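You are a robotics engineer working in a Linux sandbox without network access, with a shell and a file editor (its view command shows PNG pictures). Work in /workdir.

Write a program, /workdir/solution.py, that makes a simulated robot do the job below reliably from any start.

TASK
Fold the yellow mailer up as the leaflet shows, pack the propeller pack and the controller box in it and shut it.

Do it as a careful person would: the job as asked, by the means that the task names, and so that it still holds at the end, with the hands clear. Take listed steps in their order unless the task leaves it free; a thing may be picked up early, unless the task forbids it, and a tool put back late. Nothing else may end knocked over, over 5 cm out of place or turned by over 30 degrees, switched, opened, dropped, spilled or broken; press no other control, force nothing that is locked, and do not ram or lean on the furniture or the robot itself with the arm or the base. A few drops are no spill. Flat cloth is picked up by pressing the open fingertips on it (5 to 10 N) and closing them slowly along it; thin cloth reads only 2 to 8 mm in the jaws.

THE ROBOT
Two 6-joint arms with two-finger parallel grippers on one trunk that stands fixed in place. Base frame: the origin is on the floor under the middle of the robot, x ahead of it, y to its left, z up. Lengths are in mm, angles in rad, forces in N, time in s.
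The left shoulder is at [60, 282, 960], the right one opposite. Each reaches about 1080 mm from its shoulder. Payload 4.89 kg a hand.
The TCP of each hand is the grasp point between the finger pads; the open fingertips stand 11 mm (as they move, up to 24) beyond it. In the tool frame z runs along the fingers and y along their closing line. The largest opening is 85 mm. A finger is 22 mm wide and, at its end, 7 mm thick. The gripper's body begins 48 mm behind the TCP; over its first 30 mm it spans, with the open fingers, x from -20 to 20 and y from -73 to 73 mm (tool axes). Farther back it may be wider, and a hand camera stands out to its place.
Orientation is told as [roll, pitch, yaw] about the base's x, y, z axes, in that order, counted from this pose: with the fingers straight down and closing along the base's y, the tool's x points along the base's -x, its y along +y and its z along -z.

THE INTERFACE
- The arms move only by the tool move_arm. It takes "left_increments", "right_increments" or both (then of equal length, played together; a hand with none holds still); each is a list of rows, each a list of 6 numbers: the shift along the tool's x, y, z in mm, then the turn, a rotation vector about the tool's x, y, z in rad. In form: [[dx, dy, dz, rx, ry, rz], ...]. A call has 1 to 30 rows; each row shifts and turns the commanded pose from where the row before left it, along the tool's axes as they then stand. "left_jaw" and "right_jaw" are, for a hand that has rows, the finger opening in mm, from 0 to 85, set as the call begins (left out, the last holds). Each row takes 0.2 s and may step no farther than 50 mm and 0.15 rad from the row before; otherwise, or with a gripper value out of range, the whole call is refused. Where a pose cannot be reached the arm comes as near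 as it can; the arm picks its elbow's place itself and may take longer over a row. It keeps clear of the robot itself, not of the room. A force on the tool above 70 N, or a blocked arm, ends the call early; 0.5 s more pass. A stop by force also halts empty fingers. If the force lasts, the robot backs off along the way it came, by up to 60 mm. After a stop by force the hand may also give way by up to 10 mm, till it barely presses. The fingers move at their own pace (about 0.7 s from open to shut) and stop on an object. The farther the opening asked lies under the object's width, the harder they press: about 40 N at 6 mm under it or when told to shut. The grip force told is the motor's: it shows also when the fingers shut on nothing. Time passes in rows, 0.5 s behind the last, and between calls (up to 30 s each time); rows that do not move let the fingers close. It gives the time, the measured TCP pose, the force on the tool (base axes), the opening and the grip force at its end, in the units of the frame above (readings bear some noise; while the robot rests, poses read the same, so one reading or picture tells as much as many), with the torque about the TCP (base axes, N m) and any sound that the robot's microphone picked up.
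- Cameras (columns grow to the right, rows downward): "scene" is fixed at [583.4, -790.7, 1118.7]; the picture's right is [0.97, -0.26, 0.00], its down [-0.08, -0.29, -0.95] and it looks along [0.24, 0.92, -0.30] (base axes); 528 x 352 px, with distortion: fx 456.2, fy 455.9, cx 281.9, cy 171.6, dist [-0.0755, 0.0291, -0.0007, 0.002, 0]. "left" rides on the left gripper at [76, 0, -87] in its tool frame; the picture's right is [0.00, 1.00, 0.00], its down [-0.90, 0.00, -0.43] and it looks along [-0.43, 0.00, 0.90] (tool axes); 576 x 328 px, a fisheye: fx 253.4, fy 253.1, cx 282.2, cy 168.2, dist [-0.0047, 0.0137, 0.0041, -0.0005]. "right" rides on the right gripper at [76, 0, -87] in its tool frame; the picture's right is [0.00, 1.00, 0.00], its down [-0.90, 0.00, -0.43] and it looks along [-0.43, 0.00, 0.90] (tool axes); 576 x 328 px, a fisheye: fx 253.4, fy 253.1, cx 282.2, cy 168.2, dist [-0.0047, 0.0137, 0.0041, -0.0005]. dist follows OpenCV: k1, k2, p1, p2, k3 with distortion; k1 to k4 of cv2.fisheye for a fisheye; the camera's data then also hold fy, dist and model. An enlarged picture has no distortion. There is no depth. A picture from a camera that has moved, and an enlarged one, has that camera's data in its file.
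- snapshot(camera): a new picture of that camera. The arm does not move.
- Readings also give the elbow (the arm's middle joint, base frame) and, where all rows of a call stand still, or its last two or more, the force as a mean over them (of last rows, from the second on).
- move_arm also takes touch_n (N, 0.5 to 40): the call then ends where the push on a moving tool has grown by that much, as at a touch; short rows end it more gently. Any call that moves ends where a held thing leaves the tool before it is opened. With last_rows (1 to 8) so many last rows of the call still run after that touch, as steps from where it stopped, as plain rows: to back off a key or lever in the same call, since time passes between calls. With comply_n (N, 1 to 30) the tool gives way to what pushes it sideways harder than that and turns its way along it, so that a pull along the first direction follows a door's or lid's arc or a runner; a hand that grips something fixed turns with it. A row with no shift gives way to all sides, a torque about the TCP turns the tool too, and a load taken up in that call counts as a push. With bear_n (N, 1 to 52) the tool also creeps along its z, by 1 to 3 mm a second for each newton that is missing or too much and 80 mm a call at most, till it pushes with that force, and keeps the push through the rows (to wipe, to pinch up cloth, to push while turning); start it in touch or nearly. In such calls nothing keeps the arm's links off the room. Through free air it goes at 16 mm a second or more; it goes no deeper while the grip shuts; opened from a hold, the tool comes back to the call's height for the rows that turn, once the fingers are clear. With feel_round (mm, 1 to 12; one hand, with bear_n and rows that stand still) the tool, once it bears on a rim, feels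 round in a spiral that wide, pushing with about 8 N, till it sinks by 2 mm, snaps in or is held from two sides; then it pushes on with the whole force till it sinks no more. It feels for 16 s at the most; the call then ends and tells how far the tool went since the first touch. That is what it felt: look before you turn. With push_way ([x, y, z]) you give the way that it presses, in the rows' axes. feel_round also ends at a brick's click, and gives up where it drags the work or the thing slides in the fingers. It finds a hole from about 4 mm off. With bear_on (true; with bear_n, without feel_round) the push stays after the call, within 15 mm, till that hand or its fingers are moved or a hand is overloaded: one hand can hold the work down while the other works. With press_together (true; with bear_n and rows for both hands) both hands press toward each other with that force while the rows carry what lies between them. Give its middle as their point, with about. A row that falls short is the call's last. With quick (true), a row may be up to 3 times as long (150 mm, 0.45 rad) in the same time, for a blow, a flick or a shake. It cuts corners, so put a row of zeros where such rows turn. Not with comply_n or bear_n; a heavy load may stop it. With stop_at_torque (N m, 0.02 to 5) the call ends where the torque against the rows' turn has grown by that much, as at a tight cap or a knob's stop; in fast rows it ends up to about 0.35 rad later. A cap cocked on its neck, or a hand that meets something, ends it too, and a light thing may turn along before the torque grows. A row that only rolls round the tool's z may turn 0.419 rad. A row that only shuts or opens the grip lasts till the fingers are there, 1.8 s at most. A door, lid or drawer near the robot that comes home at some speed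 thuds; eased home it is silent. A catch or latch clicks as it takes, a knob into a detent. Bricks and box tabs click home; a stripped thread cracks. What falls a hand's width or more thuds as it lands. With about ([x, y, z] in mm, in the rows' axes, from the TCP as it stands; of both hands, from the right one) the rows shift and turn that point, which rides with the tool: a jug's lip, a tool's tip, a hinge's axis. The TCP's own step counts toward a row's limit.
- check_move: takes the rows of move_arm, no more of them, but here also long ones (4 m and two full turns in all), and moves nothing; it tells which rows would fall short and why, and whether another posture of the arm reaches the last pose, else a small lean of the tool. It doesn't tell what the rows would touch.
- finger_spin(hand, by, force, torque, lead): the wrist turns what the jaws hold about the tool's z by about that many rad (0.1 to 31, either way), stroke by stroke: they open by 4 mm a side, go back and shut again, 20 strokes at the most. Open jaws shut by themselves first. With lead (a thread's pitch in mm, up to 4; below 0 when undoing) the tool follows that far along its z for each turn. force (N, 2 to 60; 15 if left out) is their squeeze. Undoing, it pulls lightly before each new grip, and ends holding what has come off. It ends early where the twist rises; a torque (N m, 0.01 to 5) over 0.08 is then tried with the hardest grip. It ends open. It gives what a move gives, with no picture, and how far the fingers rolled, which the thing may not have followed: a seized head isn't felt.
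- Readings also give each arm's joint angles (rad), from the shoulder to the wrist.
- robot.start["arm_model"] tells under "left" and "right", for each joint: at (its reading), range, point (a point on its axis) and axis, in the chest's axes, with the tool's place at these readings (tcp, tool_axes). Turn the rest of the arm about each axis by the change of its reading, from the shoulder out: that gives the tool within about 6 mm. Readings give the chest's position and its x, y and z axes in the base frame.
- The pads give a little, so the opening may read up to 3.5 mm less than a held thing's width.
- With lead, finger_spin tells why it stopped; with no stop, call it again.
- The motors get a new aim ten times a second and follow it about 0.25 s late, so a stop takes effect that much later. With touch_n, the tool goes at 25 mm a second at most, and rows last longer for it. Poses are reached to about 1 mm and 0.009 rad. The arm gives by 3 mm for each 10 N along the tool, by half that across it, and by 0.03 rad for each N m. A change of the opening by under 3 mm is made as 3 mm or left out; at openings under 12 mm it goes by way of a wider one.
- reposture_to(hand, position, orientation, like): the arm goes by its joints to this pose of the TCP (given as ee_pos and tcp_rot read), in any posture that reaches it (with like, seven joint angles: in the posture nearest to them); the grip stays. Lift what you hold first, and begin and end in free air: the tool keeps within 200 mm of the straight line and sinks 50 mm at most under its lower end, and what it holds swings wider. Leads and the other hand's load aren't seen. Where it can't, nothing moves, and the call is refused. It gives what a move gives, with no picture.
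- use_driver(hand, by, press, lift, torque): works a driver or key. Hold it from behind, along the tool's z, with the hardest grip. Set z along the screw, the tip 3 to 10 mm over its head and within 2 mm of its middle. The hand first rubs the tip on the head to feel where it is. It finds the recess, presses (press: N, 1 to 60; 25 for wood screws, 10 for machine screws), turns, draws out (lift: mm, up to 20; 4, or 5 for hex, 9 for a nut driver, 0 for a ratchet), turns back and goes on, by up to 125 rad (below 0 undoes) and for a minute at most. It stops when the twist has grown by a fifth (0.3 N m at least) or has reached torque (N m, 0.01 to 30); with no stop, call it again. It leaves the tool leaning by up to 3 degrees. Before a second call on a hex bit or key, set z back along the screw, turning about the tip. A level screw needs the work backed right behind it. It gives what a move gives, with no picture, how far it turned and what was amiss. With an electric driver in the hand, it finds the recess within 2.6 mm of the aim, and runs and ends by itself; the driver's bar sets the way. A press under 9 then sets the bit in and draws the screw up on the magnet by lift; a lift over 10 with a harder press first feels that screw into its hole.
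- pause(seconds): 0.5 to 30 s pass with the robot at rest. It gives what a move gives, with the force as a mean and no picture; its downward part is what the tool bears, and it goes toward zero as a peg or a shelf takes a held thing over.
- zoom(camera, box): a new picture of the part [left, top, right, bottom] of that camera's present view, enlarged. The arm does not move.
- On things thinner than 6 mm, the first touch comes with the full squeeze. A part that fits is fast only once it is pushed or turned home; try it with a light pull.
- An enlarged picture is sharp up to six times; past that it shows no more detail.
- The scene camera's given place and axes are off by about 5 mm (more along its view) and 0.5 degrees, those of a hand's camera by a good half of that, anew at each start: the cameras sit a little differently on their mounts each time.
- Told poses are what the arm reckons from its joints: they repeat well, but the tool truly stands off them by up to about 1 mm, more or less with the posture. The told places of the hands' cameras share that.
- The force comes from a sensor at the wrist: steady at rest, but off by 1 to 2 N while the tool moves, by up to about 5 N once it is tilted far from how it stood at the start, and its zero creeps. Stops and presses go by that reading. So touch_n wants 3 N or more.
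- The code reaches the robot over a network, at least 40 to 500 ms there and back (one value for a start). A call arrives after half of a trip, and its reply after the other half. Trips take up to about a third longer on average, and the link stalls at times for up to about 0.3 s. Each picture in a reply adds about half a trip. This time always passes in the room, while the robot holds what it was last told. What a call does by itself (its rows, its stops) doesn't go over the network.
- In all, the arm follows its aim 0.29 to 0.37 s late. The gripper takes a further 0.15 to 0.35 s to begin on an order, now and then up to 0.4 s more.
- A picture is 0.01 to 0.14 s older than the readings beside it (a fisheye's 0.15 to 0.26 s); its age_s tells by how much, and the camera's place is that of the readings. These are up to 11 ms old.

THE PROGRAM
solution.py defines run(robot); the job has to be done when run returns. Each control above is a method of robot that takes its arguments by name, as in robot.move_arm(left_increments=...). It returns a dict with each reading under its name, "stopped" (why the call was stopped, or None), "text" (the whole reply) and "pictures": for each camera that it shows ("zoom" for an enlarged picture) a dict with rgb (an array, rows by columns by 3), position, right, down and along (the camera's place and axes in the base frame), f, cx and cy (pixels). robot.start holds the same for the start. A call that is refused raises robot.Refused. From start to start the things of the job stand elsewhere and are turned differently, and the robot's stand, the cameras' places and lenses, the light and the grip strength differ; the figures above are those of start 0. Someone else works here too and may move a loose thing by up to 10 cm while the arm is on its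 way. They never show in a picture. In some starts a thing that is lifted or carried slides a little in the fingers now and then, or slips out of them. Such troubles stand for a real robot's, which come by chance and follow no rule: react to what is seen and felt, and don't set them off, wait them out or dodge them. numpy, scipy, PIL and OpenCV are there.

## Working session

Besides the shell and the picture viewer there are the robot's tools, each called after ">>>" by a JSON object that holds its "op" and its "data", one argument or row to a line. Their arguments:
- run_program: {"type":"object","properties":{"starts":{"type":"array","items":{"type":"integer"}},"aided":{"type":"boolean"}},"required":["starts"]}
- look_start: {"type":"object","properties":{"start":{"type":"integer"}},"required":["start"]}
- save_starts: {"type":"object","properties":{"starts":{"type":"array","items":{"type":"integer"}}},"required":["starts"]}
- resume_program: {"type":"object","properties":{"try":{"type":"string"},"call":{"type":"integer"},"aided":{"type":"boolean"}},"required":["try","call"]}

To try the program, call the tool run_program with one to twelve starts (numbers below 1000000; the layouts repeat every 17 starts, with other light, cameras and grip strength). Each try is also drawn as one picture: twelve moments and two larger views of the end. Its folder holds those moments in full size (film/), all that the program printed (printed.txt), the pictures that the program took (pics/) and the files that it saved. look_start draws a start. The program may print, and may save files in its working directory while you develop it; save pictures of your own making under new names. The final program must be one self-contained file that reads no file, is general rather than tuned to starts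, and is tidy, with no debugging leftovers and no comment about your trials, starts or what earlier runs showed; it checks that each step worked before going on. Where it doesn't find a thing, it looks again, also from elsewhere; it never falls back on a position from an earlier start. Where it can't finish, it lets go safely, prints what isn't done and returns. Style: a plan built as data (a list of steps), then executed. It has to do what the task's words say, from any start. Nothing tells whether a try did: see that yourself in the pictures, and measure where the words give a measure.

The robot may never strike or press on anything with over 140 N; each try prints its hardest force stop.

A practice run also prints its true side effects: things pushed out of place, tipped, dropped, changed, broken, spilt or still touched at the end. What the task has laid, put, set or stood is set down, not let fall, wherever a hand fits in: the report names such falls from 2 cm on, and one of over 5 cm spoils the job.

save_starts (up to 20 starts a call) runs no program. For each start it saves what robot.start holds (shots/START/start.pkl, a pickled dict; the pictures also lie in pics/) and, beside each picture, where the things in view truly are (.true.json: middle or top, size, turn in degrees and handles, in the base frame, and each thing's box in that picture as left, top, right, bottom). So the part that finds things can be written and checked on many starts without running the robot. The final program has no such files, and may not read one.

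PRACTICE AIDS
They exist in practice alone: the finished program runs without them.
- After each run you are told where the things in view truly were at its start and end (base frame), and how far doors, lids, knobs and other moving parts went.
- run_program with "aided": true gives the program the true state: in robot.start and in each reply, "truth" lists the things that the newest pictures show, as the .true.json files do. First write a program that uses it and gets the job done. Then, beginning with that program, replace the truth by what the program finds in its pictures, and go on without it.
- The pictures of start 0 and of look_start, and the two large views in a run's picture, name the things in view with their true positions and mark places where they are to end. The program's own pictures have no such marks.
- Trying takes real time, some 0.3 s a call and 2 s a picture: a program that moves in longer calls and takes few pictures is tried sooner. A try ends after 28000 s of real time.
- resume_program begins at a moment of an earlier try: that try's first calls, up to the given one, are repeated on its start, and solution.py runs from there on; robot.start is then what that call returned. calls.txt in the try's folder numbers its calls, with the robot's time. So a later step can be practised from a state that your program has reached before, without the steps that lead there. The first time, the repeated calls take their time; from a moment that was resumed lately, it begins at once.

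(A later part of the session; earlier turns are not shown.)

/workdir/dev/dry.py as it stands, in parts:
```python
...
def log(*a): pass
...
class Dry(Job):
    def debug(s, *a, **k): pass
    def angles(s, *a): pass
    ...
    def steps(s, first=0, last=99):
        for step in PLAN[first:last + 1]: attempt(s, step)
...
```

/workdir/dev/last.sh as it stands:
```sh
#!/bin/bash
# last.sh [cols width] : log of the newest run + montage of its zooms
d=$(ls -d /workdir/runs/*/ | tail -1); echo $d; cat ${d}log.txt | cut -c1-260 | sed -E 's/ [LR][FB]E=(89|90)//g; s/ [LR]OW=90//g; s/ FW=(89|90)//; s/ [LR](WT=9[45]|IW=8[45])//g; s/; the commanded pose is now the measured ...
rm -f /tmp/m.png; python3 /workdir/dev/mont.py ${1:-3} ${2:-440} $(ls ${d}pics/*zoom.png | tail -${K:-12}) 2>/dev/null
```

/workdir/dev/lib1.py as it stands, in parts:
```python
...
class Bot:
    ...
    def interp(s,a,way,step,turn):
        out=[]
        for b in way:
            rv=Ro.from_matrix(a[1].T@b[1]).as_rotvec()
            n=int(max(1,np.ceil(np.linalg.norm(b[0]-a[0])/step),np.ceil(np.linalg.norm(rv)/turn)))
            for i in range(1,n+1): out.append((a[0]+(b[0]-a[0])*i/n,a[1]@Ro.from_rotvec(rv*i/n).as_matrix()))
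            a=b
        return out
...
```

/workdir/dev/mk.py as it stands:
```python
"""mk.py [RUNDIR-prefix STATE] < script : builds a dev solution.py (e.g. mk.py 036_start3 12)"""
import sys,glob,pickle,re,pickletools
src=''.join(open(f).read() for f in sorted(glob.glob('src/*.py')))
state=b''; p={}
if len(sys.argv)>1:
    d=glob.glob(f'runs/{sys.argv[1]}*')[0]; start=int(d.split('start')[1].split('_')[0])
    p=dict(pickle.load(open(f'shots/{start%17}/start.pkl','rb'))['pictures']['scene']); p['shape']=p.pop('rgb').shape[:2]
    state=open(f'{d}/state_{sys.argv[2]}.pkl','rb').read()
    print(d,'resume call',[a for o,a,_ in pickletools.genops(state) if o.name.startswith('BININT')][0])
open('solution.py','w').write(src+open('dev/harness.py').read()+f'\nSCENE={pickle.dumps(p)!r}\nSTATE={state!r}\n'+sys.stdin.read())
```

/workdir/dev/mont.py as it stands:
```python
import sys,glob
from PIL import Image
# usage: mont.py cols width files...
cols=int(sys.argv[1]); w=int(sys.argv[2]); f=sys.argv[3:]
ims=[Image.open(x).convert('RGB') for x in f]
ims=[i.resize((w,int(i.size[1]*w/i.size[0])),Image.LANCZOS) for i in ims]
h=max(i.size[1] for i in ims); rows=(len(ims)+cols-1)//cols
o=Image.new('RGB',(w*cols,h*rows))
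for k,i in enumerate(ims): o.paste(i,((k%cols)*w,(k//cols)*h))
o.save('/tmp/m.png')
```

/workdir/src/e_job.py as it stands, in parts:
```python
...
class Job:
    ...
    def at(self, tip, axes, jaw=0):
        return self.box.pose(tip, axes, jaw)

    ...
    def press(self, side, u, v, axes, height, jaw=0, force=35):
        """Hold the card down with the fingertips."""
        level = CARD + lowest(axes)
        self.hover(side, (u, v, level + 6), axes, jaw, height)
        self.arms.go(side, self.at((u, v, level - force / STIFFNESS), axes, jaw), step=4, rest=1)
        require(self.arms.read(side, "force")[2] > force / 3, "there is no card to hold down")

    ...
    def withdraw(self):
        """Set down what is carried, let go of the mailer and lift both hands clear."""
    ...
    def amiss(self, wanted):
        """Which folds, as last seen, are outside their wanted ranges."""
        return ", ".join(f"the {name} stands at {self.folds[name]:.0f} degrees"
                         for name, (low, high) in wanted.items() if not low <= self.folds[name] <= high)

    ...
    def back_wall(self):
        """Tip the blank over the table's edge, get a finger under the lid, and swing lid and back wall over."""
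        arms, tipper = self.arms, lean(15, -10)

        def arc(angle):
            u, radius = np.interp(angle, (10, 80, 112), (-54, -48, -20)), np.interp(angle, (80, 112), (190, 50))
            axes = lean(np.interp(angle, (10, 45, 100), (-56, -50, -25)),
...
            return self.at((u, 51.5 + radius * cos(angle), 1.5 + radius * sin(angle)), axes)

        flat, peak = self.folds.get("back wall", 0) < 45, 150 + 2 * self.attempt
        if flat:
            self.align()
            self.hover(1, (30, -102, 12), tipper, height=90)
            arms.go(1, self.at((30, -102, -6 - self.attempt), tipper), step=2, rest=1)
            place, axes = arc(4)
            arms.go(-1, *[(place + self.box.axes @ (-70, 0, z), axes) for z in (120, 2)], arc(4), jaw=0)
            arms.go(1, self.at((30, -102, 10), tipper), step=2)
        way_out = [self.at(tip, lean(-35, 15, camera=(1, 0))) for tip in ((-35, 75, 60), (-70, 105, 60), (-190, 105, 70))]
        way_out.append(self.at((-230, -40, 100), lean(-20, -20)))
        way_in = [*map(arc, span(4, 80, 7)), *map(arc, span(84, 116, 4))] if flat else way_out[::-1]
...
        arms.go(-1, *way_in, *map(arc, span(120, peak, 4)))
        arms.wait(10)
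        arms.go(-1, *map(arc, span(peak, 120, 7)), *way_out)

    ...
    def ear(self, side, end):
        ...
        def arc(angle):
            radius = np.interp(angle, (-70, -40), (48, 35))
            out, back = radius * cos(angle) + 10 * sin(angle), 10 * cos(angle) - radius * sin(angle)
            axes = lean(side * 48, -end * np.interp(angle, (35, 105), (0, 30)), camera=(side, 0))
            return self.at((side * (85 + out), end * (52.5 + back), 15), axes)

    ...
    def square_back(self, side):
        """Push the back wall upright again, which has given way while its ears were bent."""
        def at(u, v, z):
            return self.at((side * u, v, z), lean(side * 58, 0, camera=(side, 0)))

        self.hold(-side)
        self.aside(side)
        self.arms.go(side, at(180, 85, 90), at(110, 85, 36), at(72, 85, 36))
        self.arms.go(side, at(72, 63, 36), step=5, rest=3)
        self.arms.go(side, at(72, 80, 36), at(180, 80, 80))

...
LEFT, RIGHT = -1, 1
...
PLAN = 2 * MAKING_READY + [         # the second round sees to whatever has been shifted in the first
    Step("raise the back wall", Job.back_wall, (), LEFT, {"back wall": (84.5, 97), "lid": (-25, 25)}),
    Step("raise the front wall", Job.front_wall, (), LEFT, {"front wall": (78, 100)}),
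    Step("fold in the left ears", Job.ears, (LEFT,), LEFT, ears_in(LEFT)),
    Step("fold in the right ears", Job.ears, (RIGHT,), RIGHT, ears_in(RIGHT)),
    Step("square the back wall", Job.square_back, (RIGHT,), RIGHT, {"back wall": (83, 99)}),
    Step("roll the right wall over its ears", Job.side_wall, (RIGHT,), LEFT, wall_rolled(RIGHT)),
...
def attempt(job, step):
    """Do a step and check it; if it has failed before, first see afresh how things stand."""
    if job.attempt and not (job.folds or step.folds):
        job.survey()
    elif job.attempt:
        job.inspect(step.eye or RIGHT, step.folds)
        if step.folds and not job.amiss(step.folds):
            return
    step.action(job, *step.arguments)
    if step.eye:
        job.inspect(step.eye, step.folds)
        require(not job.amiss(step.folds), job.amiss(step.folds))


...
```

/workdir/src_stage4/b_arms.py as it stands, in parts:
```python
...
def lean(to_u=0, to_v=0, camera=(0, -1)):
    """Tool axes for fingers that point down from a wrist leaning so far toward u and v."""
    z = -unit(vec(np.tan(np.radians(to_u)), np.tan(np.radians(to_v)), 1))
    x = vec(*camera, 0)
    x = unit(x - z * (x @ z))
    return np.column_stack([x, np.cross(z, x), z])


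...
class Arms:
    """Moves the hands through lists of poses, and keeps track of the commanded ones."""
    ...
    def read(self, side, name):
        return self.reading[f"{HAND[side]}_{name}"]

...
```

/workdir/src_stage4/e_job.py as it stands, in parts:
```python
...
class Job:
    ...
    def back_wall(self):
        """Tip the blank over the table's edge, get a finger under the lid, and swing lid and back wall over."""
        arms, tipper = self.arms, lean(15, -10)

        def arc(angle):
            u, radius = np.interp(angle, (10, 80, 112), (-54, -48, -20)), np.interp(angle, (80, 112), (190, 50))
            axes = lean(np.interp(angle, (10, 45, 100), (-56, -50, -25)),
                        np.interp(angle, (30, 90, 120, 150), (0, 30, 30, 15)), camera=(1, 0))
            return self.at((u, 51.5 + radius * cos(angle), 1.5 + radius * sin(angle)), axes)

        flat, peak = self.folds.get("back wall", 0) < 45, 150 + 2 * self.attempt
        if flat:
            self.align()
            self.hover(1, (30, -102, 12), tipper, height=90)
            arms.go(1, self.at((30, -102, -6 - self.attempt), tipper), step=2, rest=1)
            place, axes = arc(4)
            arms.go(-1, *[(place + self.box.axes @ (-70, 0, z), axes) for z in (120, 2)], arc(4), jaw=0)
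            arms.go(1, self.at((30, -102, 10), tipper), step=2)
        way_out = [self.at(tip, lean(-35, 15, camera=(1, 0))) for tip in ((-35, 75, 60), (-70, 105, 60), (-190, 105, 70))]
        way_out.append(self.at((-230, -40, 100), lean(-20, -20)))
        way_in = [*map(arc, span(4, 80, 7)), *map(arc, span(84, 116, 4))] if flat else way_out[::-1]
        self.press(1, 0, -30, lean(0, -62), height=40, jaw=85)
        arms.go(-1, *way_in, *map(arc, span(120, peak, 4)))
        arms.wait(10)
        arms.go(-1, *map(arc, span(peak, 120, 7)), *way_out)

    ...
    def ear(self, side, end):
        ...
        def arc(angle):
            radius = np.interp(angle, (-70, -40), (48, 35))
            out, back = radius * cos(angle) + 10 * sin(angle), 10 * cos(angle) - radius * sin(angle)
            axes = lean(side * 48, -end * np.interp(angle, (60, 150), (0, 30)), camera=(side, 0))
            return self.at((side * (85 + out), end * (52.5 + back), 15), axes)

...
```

View /workdir/runs/046_start2/pics/198_zoom.png

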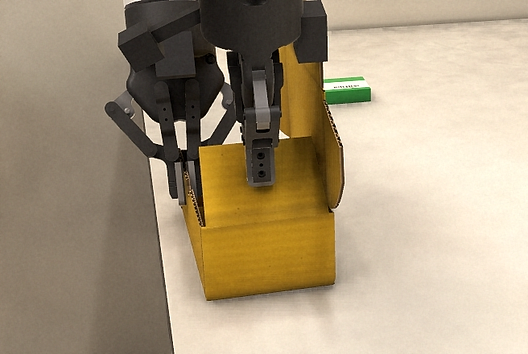

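```bash
cd /workdir
python3 - <<'E'
import re
p='src/e_job.py'; s=open(p).read()
s=s.replace("np.interp(angle, (30, 90, 120, 150), (0, 30, 30, 15)), camera=(1, 0))","np.interp(angle, (30, 90), (0, 32)), camera=(1, 0))")
s=s.replace("self.press(1, 0, -30, lean(0, -62), height=40, jaw=85)","self.press(1, 0, -30, lean(0, -30), height=40, jaw=85)")
s=s.replace("-end * np.interp(angle, (60, 150), (0, 30))","-end * np.interp(angle, (35, 105), (0, 30))")
open(p,'w').write(s)
E
python3 dev/dry.py <<'E'
def script(j): j.steps(8,14)
E
python3 dev/mk.py 045_start2 8 <<'E'
def script(j):
    w=Arms.wait
    def wait(s,t):
        j.debug(0.22); log(s.read(-1,'force'), s.read(1,'force')); w(s,t); j.angles()
    Arms.wait=wait
    PLAN[8].folds['lid']=(-35,25); PLAN[8].folds['back wall']=(70,97)
    j.steps(8,8); j.debug()
    Arms.wait=w
    j.steps(9,11); j.debug()
E
```

```text
edge 600 y 40
 rows 930
edge 650 y 40
left ['together:174', 'back_wall:757', 'attempt:1069'] err 0 elbow 0.43 sinw2 0.56 w3 1.51
left ['together:174', 'back_wall:763', 'attempt:1069'] err 0 elbow 0.42 sinw2 0.56 w3 1.72
 rows 930
runs/045_start2 resume call 49
```

>>> {"op": "resume_program", "data": {
  "try": "045_start2",
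  "call": 49,
  "aided": true
}}

```text
start 2: the program ran to its end; ended at 345 s after 70 calls; force stops 0; side effects: mailer front is still touched; picture: runs/047_start2/film.png
truly, at the start (base frame, mm): yellow mailer middle [797.0, -49.0, 752.0], turned -2.0 degrees; propeller pack middle [732.0, 334.0, 758.0], turned -6.0 degrees; yellow mailer inside top [798.0, -45.0, 753.0], turned -2.0 degrees; controller box middle [862.0, -325.0, 759.0], turned -41.0 degrees; red plug middle [651.0, -452.0, 757.0], turned 0.0 degrees; yellow plug middle [715.0, -460.0, 756.0], turned 0.0 degrees; yellow mailer left lid wing middle [704.0, 119.0, 752.0], turned to -0.0 degrees (shut 90.0, open 0.0); yellow mailer left back ear middle [693.0, 37.0, 752.0], turned to -0.0 degrees (shut 90.0, open 0.0); yellow mailer tuck flap middle [807.0, 193.0, 752.0], turned to 0.0 degrees (shut 90.0, open 0.0); yellow mailer lid middle [804.0, 115.0, 752.0], turned to 0.0 degrees (shut 90.0, open 0.0); yellow mailer left front ear middle [687.0, -126.0, 752.0], turned to -0.0 degrees (shut 90.0, open 0.0); yellow mailer left inner wall middle [609.0, -41.0, 752.0], turned to -0.0 degrees (shut 90.0, open 0.0); yellow mailer left wall top middle [643.0, -43.0, 752.0], turned to -0.0 degrees (shut 90.0, open 0.0); yellow mailer back wall middle [801.0, 34.0, 752.0], turned to -0.1 degrees (shut 90.0, open 0.0); yellow mailer front wall middle [794.0, -132.0, 752.0], turned to -0.0 degrees (shut 90.0, open 0.0); yellow mailer left outer wall middle [678.0, -44.0, 752.0], turned to -0.0 degrees (shut 90.0, open 0.0)
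truly, at the end (base frame, mm): yellow mailer middle [671.0, 33.0, 751.0], turned -93.0 degrees; propeller pack middle [797.0, 408.0, 758.0], turned 0.0 degrees; yellow mailer inside top [675.0, 33.0, 753.0], turned -93.0 degrees; controller box middle [862.0, -325.0, 759.0], turned -41.0 degrees; yellow mailer front wall middle [620.0, 35.0, 783.0], turned to 89.3 degrees (shut 90.0, open 0.0); yellow mailer left front ear middle [646.0, 117.0, 782.0], turned to 94.7 degrees (shut 90.0, open 0.0); yellow mailer left back ear middle [711.0, 116.0, 786.0], turned to 89.5 degrees (shut 90.0, open 0.0); yellow mailer left outer wall middle [677.0, 153.0, 752.0], turned to 0.0 degrees (shut 90.0, open 0.0); yellow mailer back wall middle [729.0, 30.0, 782.0], turned to 77.9 degrees (shut 90.0, open 0.0); yellow mailer right front ear middle [638.0, -50.0, 782.0], turned to 91.8 degrees (shut 90.0, open 0.0); yellow mailer left wall top middle [679.0, 188.0, 752.0], turned to 0.0 degrees (shut 90.0, open 0.0); yellow mailer right back ear middle [703.0, -54.0, 786.0], turned to 89.6 degrees (shut 90.0, open 0.0); yellow mailer lid middle [760.0, 28.0, 857.0], turned to -17.2 degrees (shut 90.0, open 0.0); yellow mailer left lid wing middle [765.0, 128.0, 857.0], turned to 0.8 degrees (shut 90.0, open 0.0); yellow mailer left inner wall middle [681.0, 221.0, 752.0], turned to -0.0 degrees (shut 90.0, open 0.0); yellow mailer right outer wall middle [665.0, -87.0, 752.0], turned to 0.0 degrees (shut 90.0, open 0.0)
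truly, parts that move: yellow mailer left lid wing turns from 90 (shut) to 0 (open) degrees: -0 at the start, -0.3 to 0.8 on the way, 0.8 at the end; yellow mailer left back ear turns from 90 (shut) to 0 (open) degrees: -0 at the start, -25.8 to 156.8 on the way, 89.5 at the end; yellow mailer tuck flap turns from 90 (shut) to 0 (open) degrees: 0 at the start, 0 to 0.6 on the way, 0.6 at the end; yellow mailer lid turns from 90 (shut) to 0 (open) degrees: 0 at the start, -38.8 to 4.8 on the way, -17.2 at the end; yellow mailer left front ear turns from 90 (shut) to 0 (open) degrees: -0 at the start, -23.6 to 163.8 on the way, 94.7 at the end; yellow mailer left inner wall turns from 90 (shut) to 0 (open) degrees: -0 at the start, -0 to -0 on the way, -0 at the end; yellow mailer left wall top turns from 90 (shut) to 0 (open) degrees: -0 at the start, -0 to -0 on the way, 0 at the end; yellow mailer back wall turns from 90 (shut) to 0 (open) degrees: -0.1 at the start, -1.9 to 145.7 on the way, 77.9 at the end
```

```bash
cd /workdir; dev/last.sh 3 520
```

```text
/workdir/runs/047_start2/
[8] @49 back_wall
    dbg BW=143 LBE=-18 LID=-35 RBE=-18 box [666.0, 32.0] -94.0 tilt 0 err [3.4 7.  3.9] [array([-19.3,  14.5,  35.2]), array([ -0.8, -27.6,   7.7])]
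[14.7, 4.0, 13.5] [-1.6, -4.5, 26.5]
    ang BW=146 LBE=-26 LID=-39 RBE=-26 box [666.0, 32.0] -94.0 tilt 0 err [3.4 7.  3.9]
    #64 saw BW=81 LID=-13 | BW=83 LBE=-12 LID=-17 RBE=-12 box [666.0, 32.0] -94.0 tilt 0 err [-1.6  1.9  0.6]
[9] @64 end
    dbg BW=83 LBE=-12 LID=-17 RBE=-12 box [666.0, 32.0] -94.0 tilt 0 err [-1.6  1.9  0.6] [array([-120.2,  -53.1,  270.5]), array([ -4.8, -23. ,   7.5])]
[9] @65 front_wall
    #77 saw BW=82 LID=-15 FW=87 | BW=82 FW=86 LBE=-12 LFE=-10 LID=-17 RBE=-12 RFE=-10 box [668.0, 33.0] -95.0 tilt 0 err [0.2 0.9 1.3]
[10] @77 ears -1
    #96 saw BW=80 LID=-18 FW=93 LBE=87 LFE=88 | BW=79 LFE=95 LID=-17 RBE=-12 RFE=-10 box [670.0, 32.0] -94.0 tilt 0 err [0.  0.5 1. ]
[11] @96 ears 1
    #118 saw BW=80 LID=-19 FW=92 RBE=88 | BW=78 LFE=95 LID=-17 box [671.0, 33.0] -93.0 tilt 0 err [ 0.7  0.  -0.3]
[12] @118 end
    dbg BW=78 LFE=95 LID=-17 box [671.0, 33.0] -93.0 tilt 0 err [ 0.7  0.  -0.3] [array([-28. , -52.3,  33.7]), array([120.2, -48.2, 270.6])]
```

View /tmp/m.png

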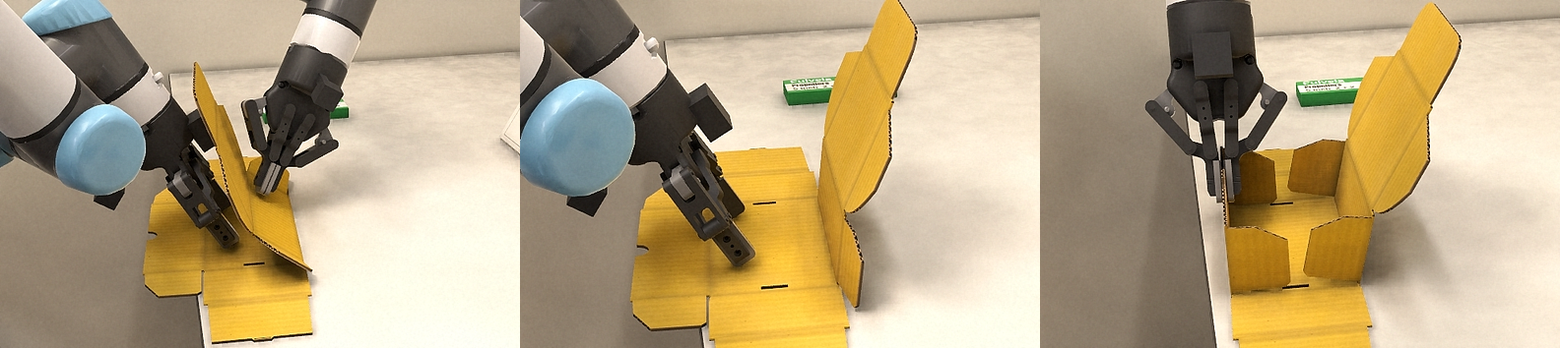

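```bash
cd /workdir
python3 dev/mk.py 047_start2 12 <<'E'
def script(j):
    g=Arms.go
    def go(s,side,*way,**k):
        g(s,side,*way,**k)
        if k.get('step')==5 and k.get('rest')==3: j.debug(0.2); log(s.read(1,'force'))
    Arms.go=go
    PLAN[12].folds['back wall']=(70,100)
    j.steps(12,12); j.debug()
    Arms.go=g
    j.steps(13,14); j.debug()
E
```

```text
runs/047_start2 resume call 118
```

>>> {"op": "resume_program", "data": {
  "try": "047_start2",
  "call": 118,
  "aided": true
}}

```text
start 2: the program ran to its end; ended at 515 s after 71 calls; force stops 0; side effects: mailer left side is still touched; mailer left roll is still touched; mailer left inner is still touched; picture: runs/048_start2/film.png
truly, at the start (base frame, mm): yellow mailer middle [797.0, -49.0, 752.0], turned -2.0 degrees; propeller pack middle [732.0, 334.0, 758.0], turned -6.0 degrees; yellow mailer inside top [798.0, -45.0, 753.0], turned -2.0 degrees; controller box middle [862.0, -325.0, 759.0], turned -41.0 degrees; red plug middle [651.0, -452.0, 757.0], turned 0.0 degrees; yellow plug middle [715.0, -460.0, 756.0], turned 0.0 degrees; yellow mailer left lid wing middle [704.0, 119.0, 752.0], turned to -0.0 degrees (shut 90.0, open 0.0); yellow mailer left back ear middle [693.0, 37.0, 752.0], turned to -0.0 degrees (shut 90.0, open 0.0); yellow mailer tuck flap middle [807.0, 193.0, 752.0], turned to 0.0 degrees (shut 90.0, open 0.0); yellow mailer lid middle [804.0, 115.0, 752.0], turned to 0.0 degrees (shut 90.0, open 0.0); yellow mailer left front ear middle [687.0, -126.0, 752.0], turned to -0.0 degrees (shut 90.0, open 0.0); yellow mailer left inner wall middle [609.0, -41.0, 752.0], turned to -0.0 degrees (shut 90.0, open 0.0); yellow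 mailer left wall top middle [643.0, -43.0, 752.0], turned to -0.0 degrees (shut 90.0, open 0.0); yellow mailer back wall middle [801.0, 34.0, 752.0], turned to -0.1 degrees (shut 90.0, open 0.0); yellow mailer front wall middle [794.0, -132.0, 752.0], turned to -0.0 degrees (shut 90.0, open 0.0); yellow mailer left outer wall middle [678.0, -44.0, 752.0], turned to -0.0 degrees (shut 90.0, open 0.0)
truly, at the end (base frame, mm): yellow mailer middle [675.0, 32.0, 752.0], turned -93.0 degrees; propeller pack middle [797.0, 408.0, 758.0], turned 0.0 degrees; yellow mailer inside top [679.0, 31.0, 753.0], turned -93.0 degrees; controller box middle [862.0, -325.0, 759.0], turned -41.0 degrees; yellow mailer left inner wall middle [680.0, 113.0, 784.0], turned to 88.4 degrees (shut 90.0, open 0.0); yellow mailer left outer wall middle [681.0, 120.0, 783.0], turned to 89.9 degrees (shut 90.0, open 0.0); yellow mailer left back ear middle [710.0, 115.0, 782.0], turned to 89.5 degrees (shut 90.0, open 0.0); yellow mailer left wall top middle [680.0, 116.0, 815.0], turned to 92.0 degrees (shut 90.0, open 0.0); yellow mailer left front ear middle [651.0, 118.0, 782.0], turned to 89.5 degrees (shut 90.0, open 0.0); yellow mailer back wall middle [727.0, 28.0, 784.0], turned to 89.3 degrees (shut 90.0, open 0.0); yellow mailer left lid wing middle [748.0, 127.0, 863.0], turned to 0.8 degrees (shut 90.0, open 0.0); yellow mailer front wall middle [623.0, 35.0, 783.0], turned to 89.4 degrees (shut 90.0, open 0.0); yellow mailer lid middle [742.0, 27.0, 863.0], turned to -17.3 degrees (shut 90.0, open 0.0); yellow mailer right inner wall middle [670.0, -50.0, 784.0], turned to 89.1 degrees (shut 90.0, open 0.0); yellow mailer right wall top middle [670.0, -53.0, 815.0], turned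 to 90.3 degrees (shut 90.0, open 0.0); yellow mailer right outer wall middle [670.0, -57.0, 783.0], turned to 89.6 degrees (shut 90.0, open 0.0)
truly, parts that move: yellow mailer left lid wing turns from 90 (shut) to 0 (open) degrees: -0 at the start, -0.3 to 0.8 on the way, 0.8 at the end; yellow mailer left back ear turns from 90 (shut) to 0 (open) degrees: -0 at the start, -25.8 to 156.8 on the way, 89.5 at the end; yellow mailer tuck flap turns from 90 (shut) to 0 (open) degrees: 0 at the start, 0 to 0.6 on the way, 0.6 at the end; yellow mailer lid turns from 90 (shut) to 0 (open) degrees: 0 at the start, -38.8 to 4.8 on the way, -17.3 at the end; yellow mailer left front ear turns from 90 (shut) to 0 (open) degrees: -0 at the start, -23.6 to 163.8 on the way, 89.5 at the end; yellow mailer left inner wall turns from 90 (shut) to 0 (open) degrees: -0 at the start, -0 to 102.9 on the way, 88.4 at the end; yellow mailer left wall top turns from 90 (shut) to 0 (open) degrees: -0 at the start, -0 to 99.4 on the way, 92 at the end; yellow mailer back wall turns from 90 (shut) to 0 (open) degrees: -0.1 at the start, -1.9 to 145.7 on the way, 89.3 at the end
```

```bash
cd /workdir; dev/last.sh 3 520; grep side_wall runs/048_start2/detail.txt | cut -c1-120
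```

```text
/workdir/runs/048_start2/
[12] @118 square_back 1
    dbg LFE=95 LID=-17 box [671.0, 33.0] -93.0 tilt 0 err [ 0.7  0.  -0.3] [array([-28.1, -52.4,  33.8]), array([70.5, 64.9, 36.4])]
[3.4, -4.5, 2.1]
    #127 saw BW=85 LID=-18 FW=92 | BW=84 LFE=95 LID=-17 box [671.0, 33.0] -93.0 tilt 0 err [ 0.3 -0.4 -0.4]
[13] @127 end
    dbg BW=84 LFE=95 LID=-17 box [671.0, 33.0] -93.0 tilt 0 err [ 0.3 -0.4 -0.4] [array([-28.4, -52.1,  33.8]), array([119.6, -47. , 270. ])]
[13] @128 side_wall 1
      #143 side_wall:846 stopped in row 3 (right hand): the held thing left the tool
      #145 side_wall:846 stopped in row 3 (right hand): the held thing left the tool
      #150 side_wall:849 heard: click
    #158 saw BW=90 LID=-17 FW=91 ROW=92 RWT=90 RIW=90 | LFE=94 LID=-17 box [673.0, 32.0] -94.0 tilt 0 err [1.1 0.4 1. ]
[14] @158 side_wall -1
      #173 side_wall:846 stopped in row 3 (left hand): the held thing left the tool
      #176 side_wall:847 stopped in row 10 (left hand): the held thing left the tool
      #180 side_wall:849 heard: click
    #188 saw BW=90 LID=-17 FW=91 LOW=92 LWT=89 LIW=90 | LID=-17 box [675.0, 32.0] -94.0 tilt 0 err [ 0.9  0.5 -0.2]
[15] @188 end
    dbg LID=-17 box [675.0, 32.0] -94.0 tilt 0 err [ 0.9  0.5 -0.2] [array([-85.5,  21.3,  17.4]), array([120.8, -49.4, 270.5])]
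[13] @128 side_wall 1
  #131 374.0 side_wall:837 L FL [-0.2, 0.1, 1.3] w2.9 FR [2.0, -3.8, 0.6] w0.0
  #132 375.4 side_wall:838 R FL [-0.8, 2.3, 0.6] w2.9 FR [1.5, -5.3, 0.8] w0.0
  #133 378.2 side_wall:839 L FL [-1.9, 1.9, 10.9] w2.9 FR [1.6, -4.5, 0.1] w0.0
  #134 384.4 side_wall:840 R FL [-1.4, 1.7, 10.1] w2.9 FR [1.5, -1.4, 3.5] w0.0
  #135 386.3 side_wall:843 R FL [-1.5, 1.9, 10.6] w2.9 FR [-1.6, -1.1, 2.4] w20.9
  #136 388.1 side_wall:843 R FL [-1.8, 1.6, 10.5] w2.9 FR [-0.2, -0.6, 2.0] w42.1
  #137 389.9 side_wall:843 R FL [-1.6, 1.5, 10.6] w2.9 FR [-0.9, -0.9, 1.6] w61.9
  #138 392.7 side_wall:844 R FL [-1.5, 1.3, 10.7] w2.9 FR [-0.7, -1.0, 2.7] w62.3
  #139 394.5 side_wall:846 R FL [-1.2, 1.6, 10.5] w2.9 FR [-0.3, -0.5, 2.7] w42.5
  #140 396.9 side_wall:846 R FL [-1.6, 1.6, 10.7] w2.9 FR [0.2, -0.1, 2.2] w42.5
  #141 398.7 side_wall:846 R FL [-1.2, 1.4, 10.6] w2.9 FR [-1.1, 1.9, 1.1] w32.0
  #142 400.5 side_wall:846 R FL [-1.5, 1.3, 10.5] w2.9 FR [-0.2, 3.0, 0.0] w24.5
  #143 403.5 side_wall:846 R FL [-0.7, 1.3, 1.9] w2.9 FR [-0.8, -0.1, 0.6] w17.6
      #143 side_wall:846 stopped in row 3 (right hand): the held thing left the tool; the commanded pose is now the meas
  #144 405.3 side_wall:846 LR FL [-1.4, -3.3, 11.0] w2.9 FR [-0.1, -0.9, 0.5] w17.6
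  #145 407.4 side_wall:846 R FL [-0.6, 0.1, 0.8] w3.2 FR [-0.8, 0.4, -0.2] w14.0
      #145 side_wall:846 stopped in row 3 (right hand): the held thing left the tool; the commanded pose is now the meas
  #146 409.2 side_wall:846 LR FL [1.5, -6.9, 10.9] w3.2 FR [-2.6, 6.9, -0.1] w14.0
  #147 412.2 side_wall:847 R FL [2.1, -6.2, 10.4] w2.9 FR [-2.9, 4.3, 2.5] w14.0
  #148 414.9 side_wall:849 R FL [1.2, -5.6, 11.1] w2.9 FR [-0.4, 4.4, 3.2] w9.4
  #149 417.1 side_wall:849 R FL [2.1, -5.9, 9.8] w2.9 FR [-3.7, 0.7, 19.4] w9.4
  #150 419.4 side_wall:849 R FL [2.0, -4.3, 10.1] w2.9 FR [-1.3, -1.9, 18.3] w13.3
      #150 side_wall:849 heard: click
  #151 421.7 side_wall:849 R FL [1.2, -4.3, 10.9] w3.2 FR [-0.9, 3.2, 5.6] w9.7
[14] @158 side_wall -1
  #161 449.4 side_wall:837 R FL [0.1, 0.8, 1.5] w0.0 FR [2.1, -2.7, 1.7] w9.7
  #162 450.8 side_wall:838 L FL [0.0, 1.8, 1.0] w0.0 FR [2.3, -3.9, 1.8] w9.7
  #163 453.6 side_wall:839 R FL [-0.1, 1.8, 0.4] w0.0 FR [0.6, -2.3, 5.4] w9.7
  #164 459.8 side_wall:840 L FL [0.0, 2.3, 0.9] w0.0 FR [1.5, -2.0, 5.7] w9.7
  #165 461.6 side_wall:843 L FL [0.7, 1.1, 0.6] w20.9 FR [1.4, -2.6, 5.8] w9.7
  #166 463.4 side_wall:843 L FL [0.1, 0.2, 1.4] w42.1 FR [1.7, -1.9, 5.6] w9.7
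  #167 465.2 side_wall:843 L FL [-0.3, 0.4, 1.0] w61.9 FR [1.6, -1.8, 5.8] w9.7
  #168 467.9 side_wall:844 L FL [0.2, 0.5, 2.5] w61.9 FR [2.0, -1.8, 6.3] w9.7
  #169 469.7 side_wall:846 L FL [-0.5, 0.5, 1.3] w42.5 FR [1.2, -1.3, 6.0] w9.7
  #170 472.1 side_wall:846 L FL [-0.4, -0.9, 1.2] w42.5 FR [1.3, -1.6, 6.1] w9.7
  #171 473.9 side_wall:846 L FL [-0.5, -1.0, -0.3] w30.2 FR [0.1, -1.9, 5.9] w9.7
  #172 475.7 side_wall:846 L FL [0.0, -2.8, -0.5] w25.2 FR [0.0, -0.5, 6.1] w9.7
  #173 478.7 side_wall:846 L FL [0.1, 0.0, -0.4] w18.7 FR [0.7, -1.8, 2.8] w9.7
      #173 side_wall:846 stopped in row 3 (left hand): the held thing left the tool; the commanded pose is now the measu
  #174 480.3 side_wall:846 LR FL [-0.2, 0.1, -0.6] w18.7 FR [1.7, -2.0, 5.1] w9.7
  #175 481.9 side_wall:846 L FL [-0.8, -2.3, -0.4] w14.4 FR [1.8, -0.9, 5.1] w9.7
  #176 485.9 side_wall:847 L FL [0.7, -2.8, 0.2] w13.3 FR [0.9, -1.5, 2.9] w9.7
      #176 side_wall:847 stopped in row 10 (left hand): the held thing left the tool; the commanded pose is now the meas
  #177 487.1 side_wall:847 LR FL [0.9, -2.2, -0.1] w13.3 FR [1.5, -2.0, 4.6] w9.7
  #178 489.7 side_wall:849 L FL [-0.6, -1.5, -0.1] w9.7 FR [2.0, -2.2, 5.4] w9.7
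  #179 491.9 side_wall:849 L FL [-0.7, -1.1, 12.7] w9.7 FR [3.4, -2.5, 3.5] w9.7
  #180 494.3 side_wall:849 L FL [-3.4, -2.3, 15.9] w13.7 FR [1.8, -0.5, 5.8] w9.7
      #180 side_wall:849 heard: click
  #181 496.6 side_wall:849 L FL [-1.7, 0.1, 5.6] w9.7 FR [2.1, -1.5, 6.8] w9.7
```

View /tmp/m.png

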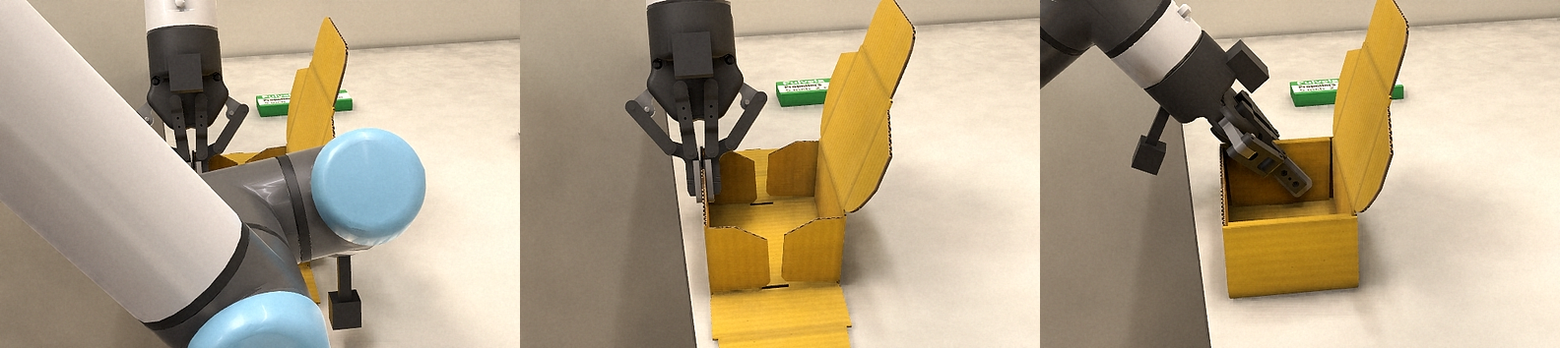

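```bash
cd /workdir
python3 - <<'E'
p='src/e_job.py'; s=open(p).read()
def rep(a,b):
    global s
    assert s.count(a)==1,(a,s.count(a)); s=s.replace(a,b)
rep("150 + 2 * self.attempt","153 + 2 * self.attempt")
rep("lean(0, -30), height=40, jaw=85)","lean(0, -32), height=40, jaw=85)")
rep("""        way_out = [self.at(tip, lean(-35, 15, camera=(1, 0))) for tip in ((-35, 75, 60), (-70, 105, 60), (-190, 105, 70))]
        way_out.append(self.at((-230, -40, 100), lean(-20, -20)))""",
"""        way_out = [self.at(tip, lean(-38, 32, camera=(1, 0))) for tip in ((-35, 70, 50), (-70, 112, 45), (-190, 112, 60))]
        way_out.append(self.at((-230, -40, 100), lean(-20, -20)))""")
rep('''        """Tip the blank over the table's edge, get a finger under the lid, and swing lid and back wall over."""''',
'''        """Tip the blank over the table's edge, get a finger under the lid, and swing lid and back wall over.

        The lid meets the hand that holds the floor down and is bent back by it, out of the way of later steps.
        """''')
rep("self.arms.go(side, at(72, 63, 36), step=5, rest=3)","self.arms.go(side, at(72, 61 - 2 * self.attempt, 36), step=5, rest=3)")
rep("""{"back wall": (84.5, 97), "lid": (-25, 25)}""","""{"back wall": (81, 97), "lid": (-32, -8)}""")
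rep("""(RIGHT,), RIGHT, {"back wall": (83, 99)})""","""(RIGHT,), RIGHT, {"back wall": (85, 99)})""")
rep('''        return ", ".join(f"the {name} stands at {self.folds[name]:.0f} degrees"
                         for name, (low, high) in wanted.items() if not low <= self.folds[name] <= high)''',
'''        angles = {name: self.folds.get(name, 0) for name in wanted}
        return ", ".join(f"the {name} stands at {angles[name]:.0f} degrees"
                         for name, (low, high) in wanted.items() if not low <= angles[name] <= high)''')
rep('''    """Do a step and check it; if it has failed before, first see afresh how things stand."""''',
'''    """Do a step, unless its folds are right already, and check it; after a failure, first see how things stand."""''')
rep('''        if step.folds and not job.amiss(step.folds):
            return
    step.action''','''    if step.folds and not job.amiss(step.folds):
        return
    step.action''')
open(p,'w').write(s)
E
python3 dev/dry.py <<'E'
def script(j): j.steps(8,23)
E
python3 dev/mk.py <<'E'
def script(j):
    j.steps(0,23,4); j.withdraw(); j.debug()
E
```

```text
edge 600 y 40
 rows 1723
edge 650 y 40
left ['together:174', 'back_wall:761', 'attempt:1073'] err 0 elbow 0.43 sinw2 0.56 w3 1.51
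left ['together:174', 'back_wall:767', 'attempt:1073'] err 0 elbow 0.42 sinw2 0.56 w3 1.72
left ['together:174', 'back_wall:769', 'attempt:1073'] err 0 elbow 0.22 sinw2 0.81 w3 1.72
 rows 1723
```

```bash
cd /workdir; sed -i 's/lean(-38, 32, camera=(1, 0))) for tip in ((-35, 70, 50), (-70, 112, 45), (-190, 112, 60))/lean(-35, 26, camera=(1, 0))) for tip in ((-30, 72, 45), (-45, 106, 40), (-190, 106, 50))/' src/e_job.py
python3 dev/dry.py 650,40 655,20 <<'E'
def script(j): j.steps(8,9)
E
python3 dev/mk.py <<'E'
def script(j):
    j.steps(0,23,4); j.withdraw(); j.debug()
E
```

```text
edge 650.0 y 40.0
left ['together:174', 'back_wall:761', 'attempt:1073'] err 0 elbow 0.43 sinw2 0.56 w3 1.51
left ['together:174', 'back_wall:767', 'attempt:1073'] err 0 elbow 0.42 sinw2 0.56 w3 1.72
 rows 236
edge 655.0 y 20.0
Traceback (most recent call last):
  File "/workdir/dev/dry.py", line 49, in <module>
    print('edge', edge, 'y', y); script(j); print(' rows', j.robot.rows)
                                 ~~~~~~^^^
  File "<string>", line 1, in script
  File "/workdir/dev/dry.py", line 45, in steps
    for step in PLAN[first:last + 1]: attempt(s, step)
                                      ~~~~~~~^^^^^^^^^
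  File "<string>", line 1073, in attempt
  File "<string>", line 757, in back_wall
  File "<string>", line 736, in align
  File "<string>", line 579, in search
  File "<string>", line 406, in find_blank
  File "<string>", line 329, in plan_of
  File "<string>", line 329, in <genexpr>
AttributeError: 'Dry' object has no attribute 'plan'
```

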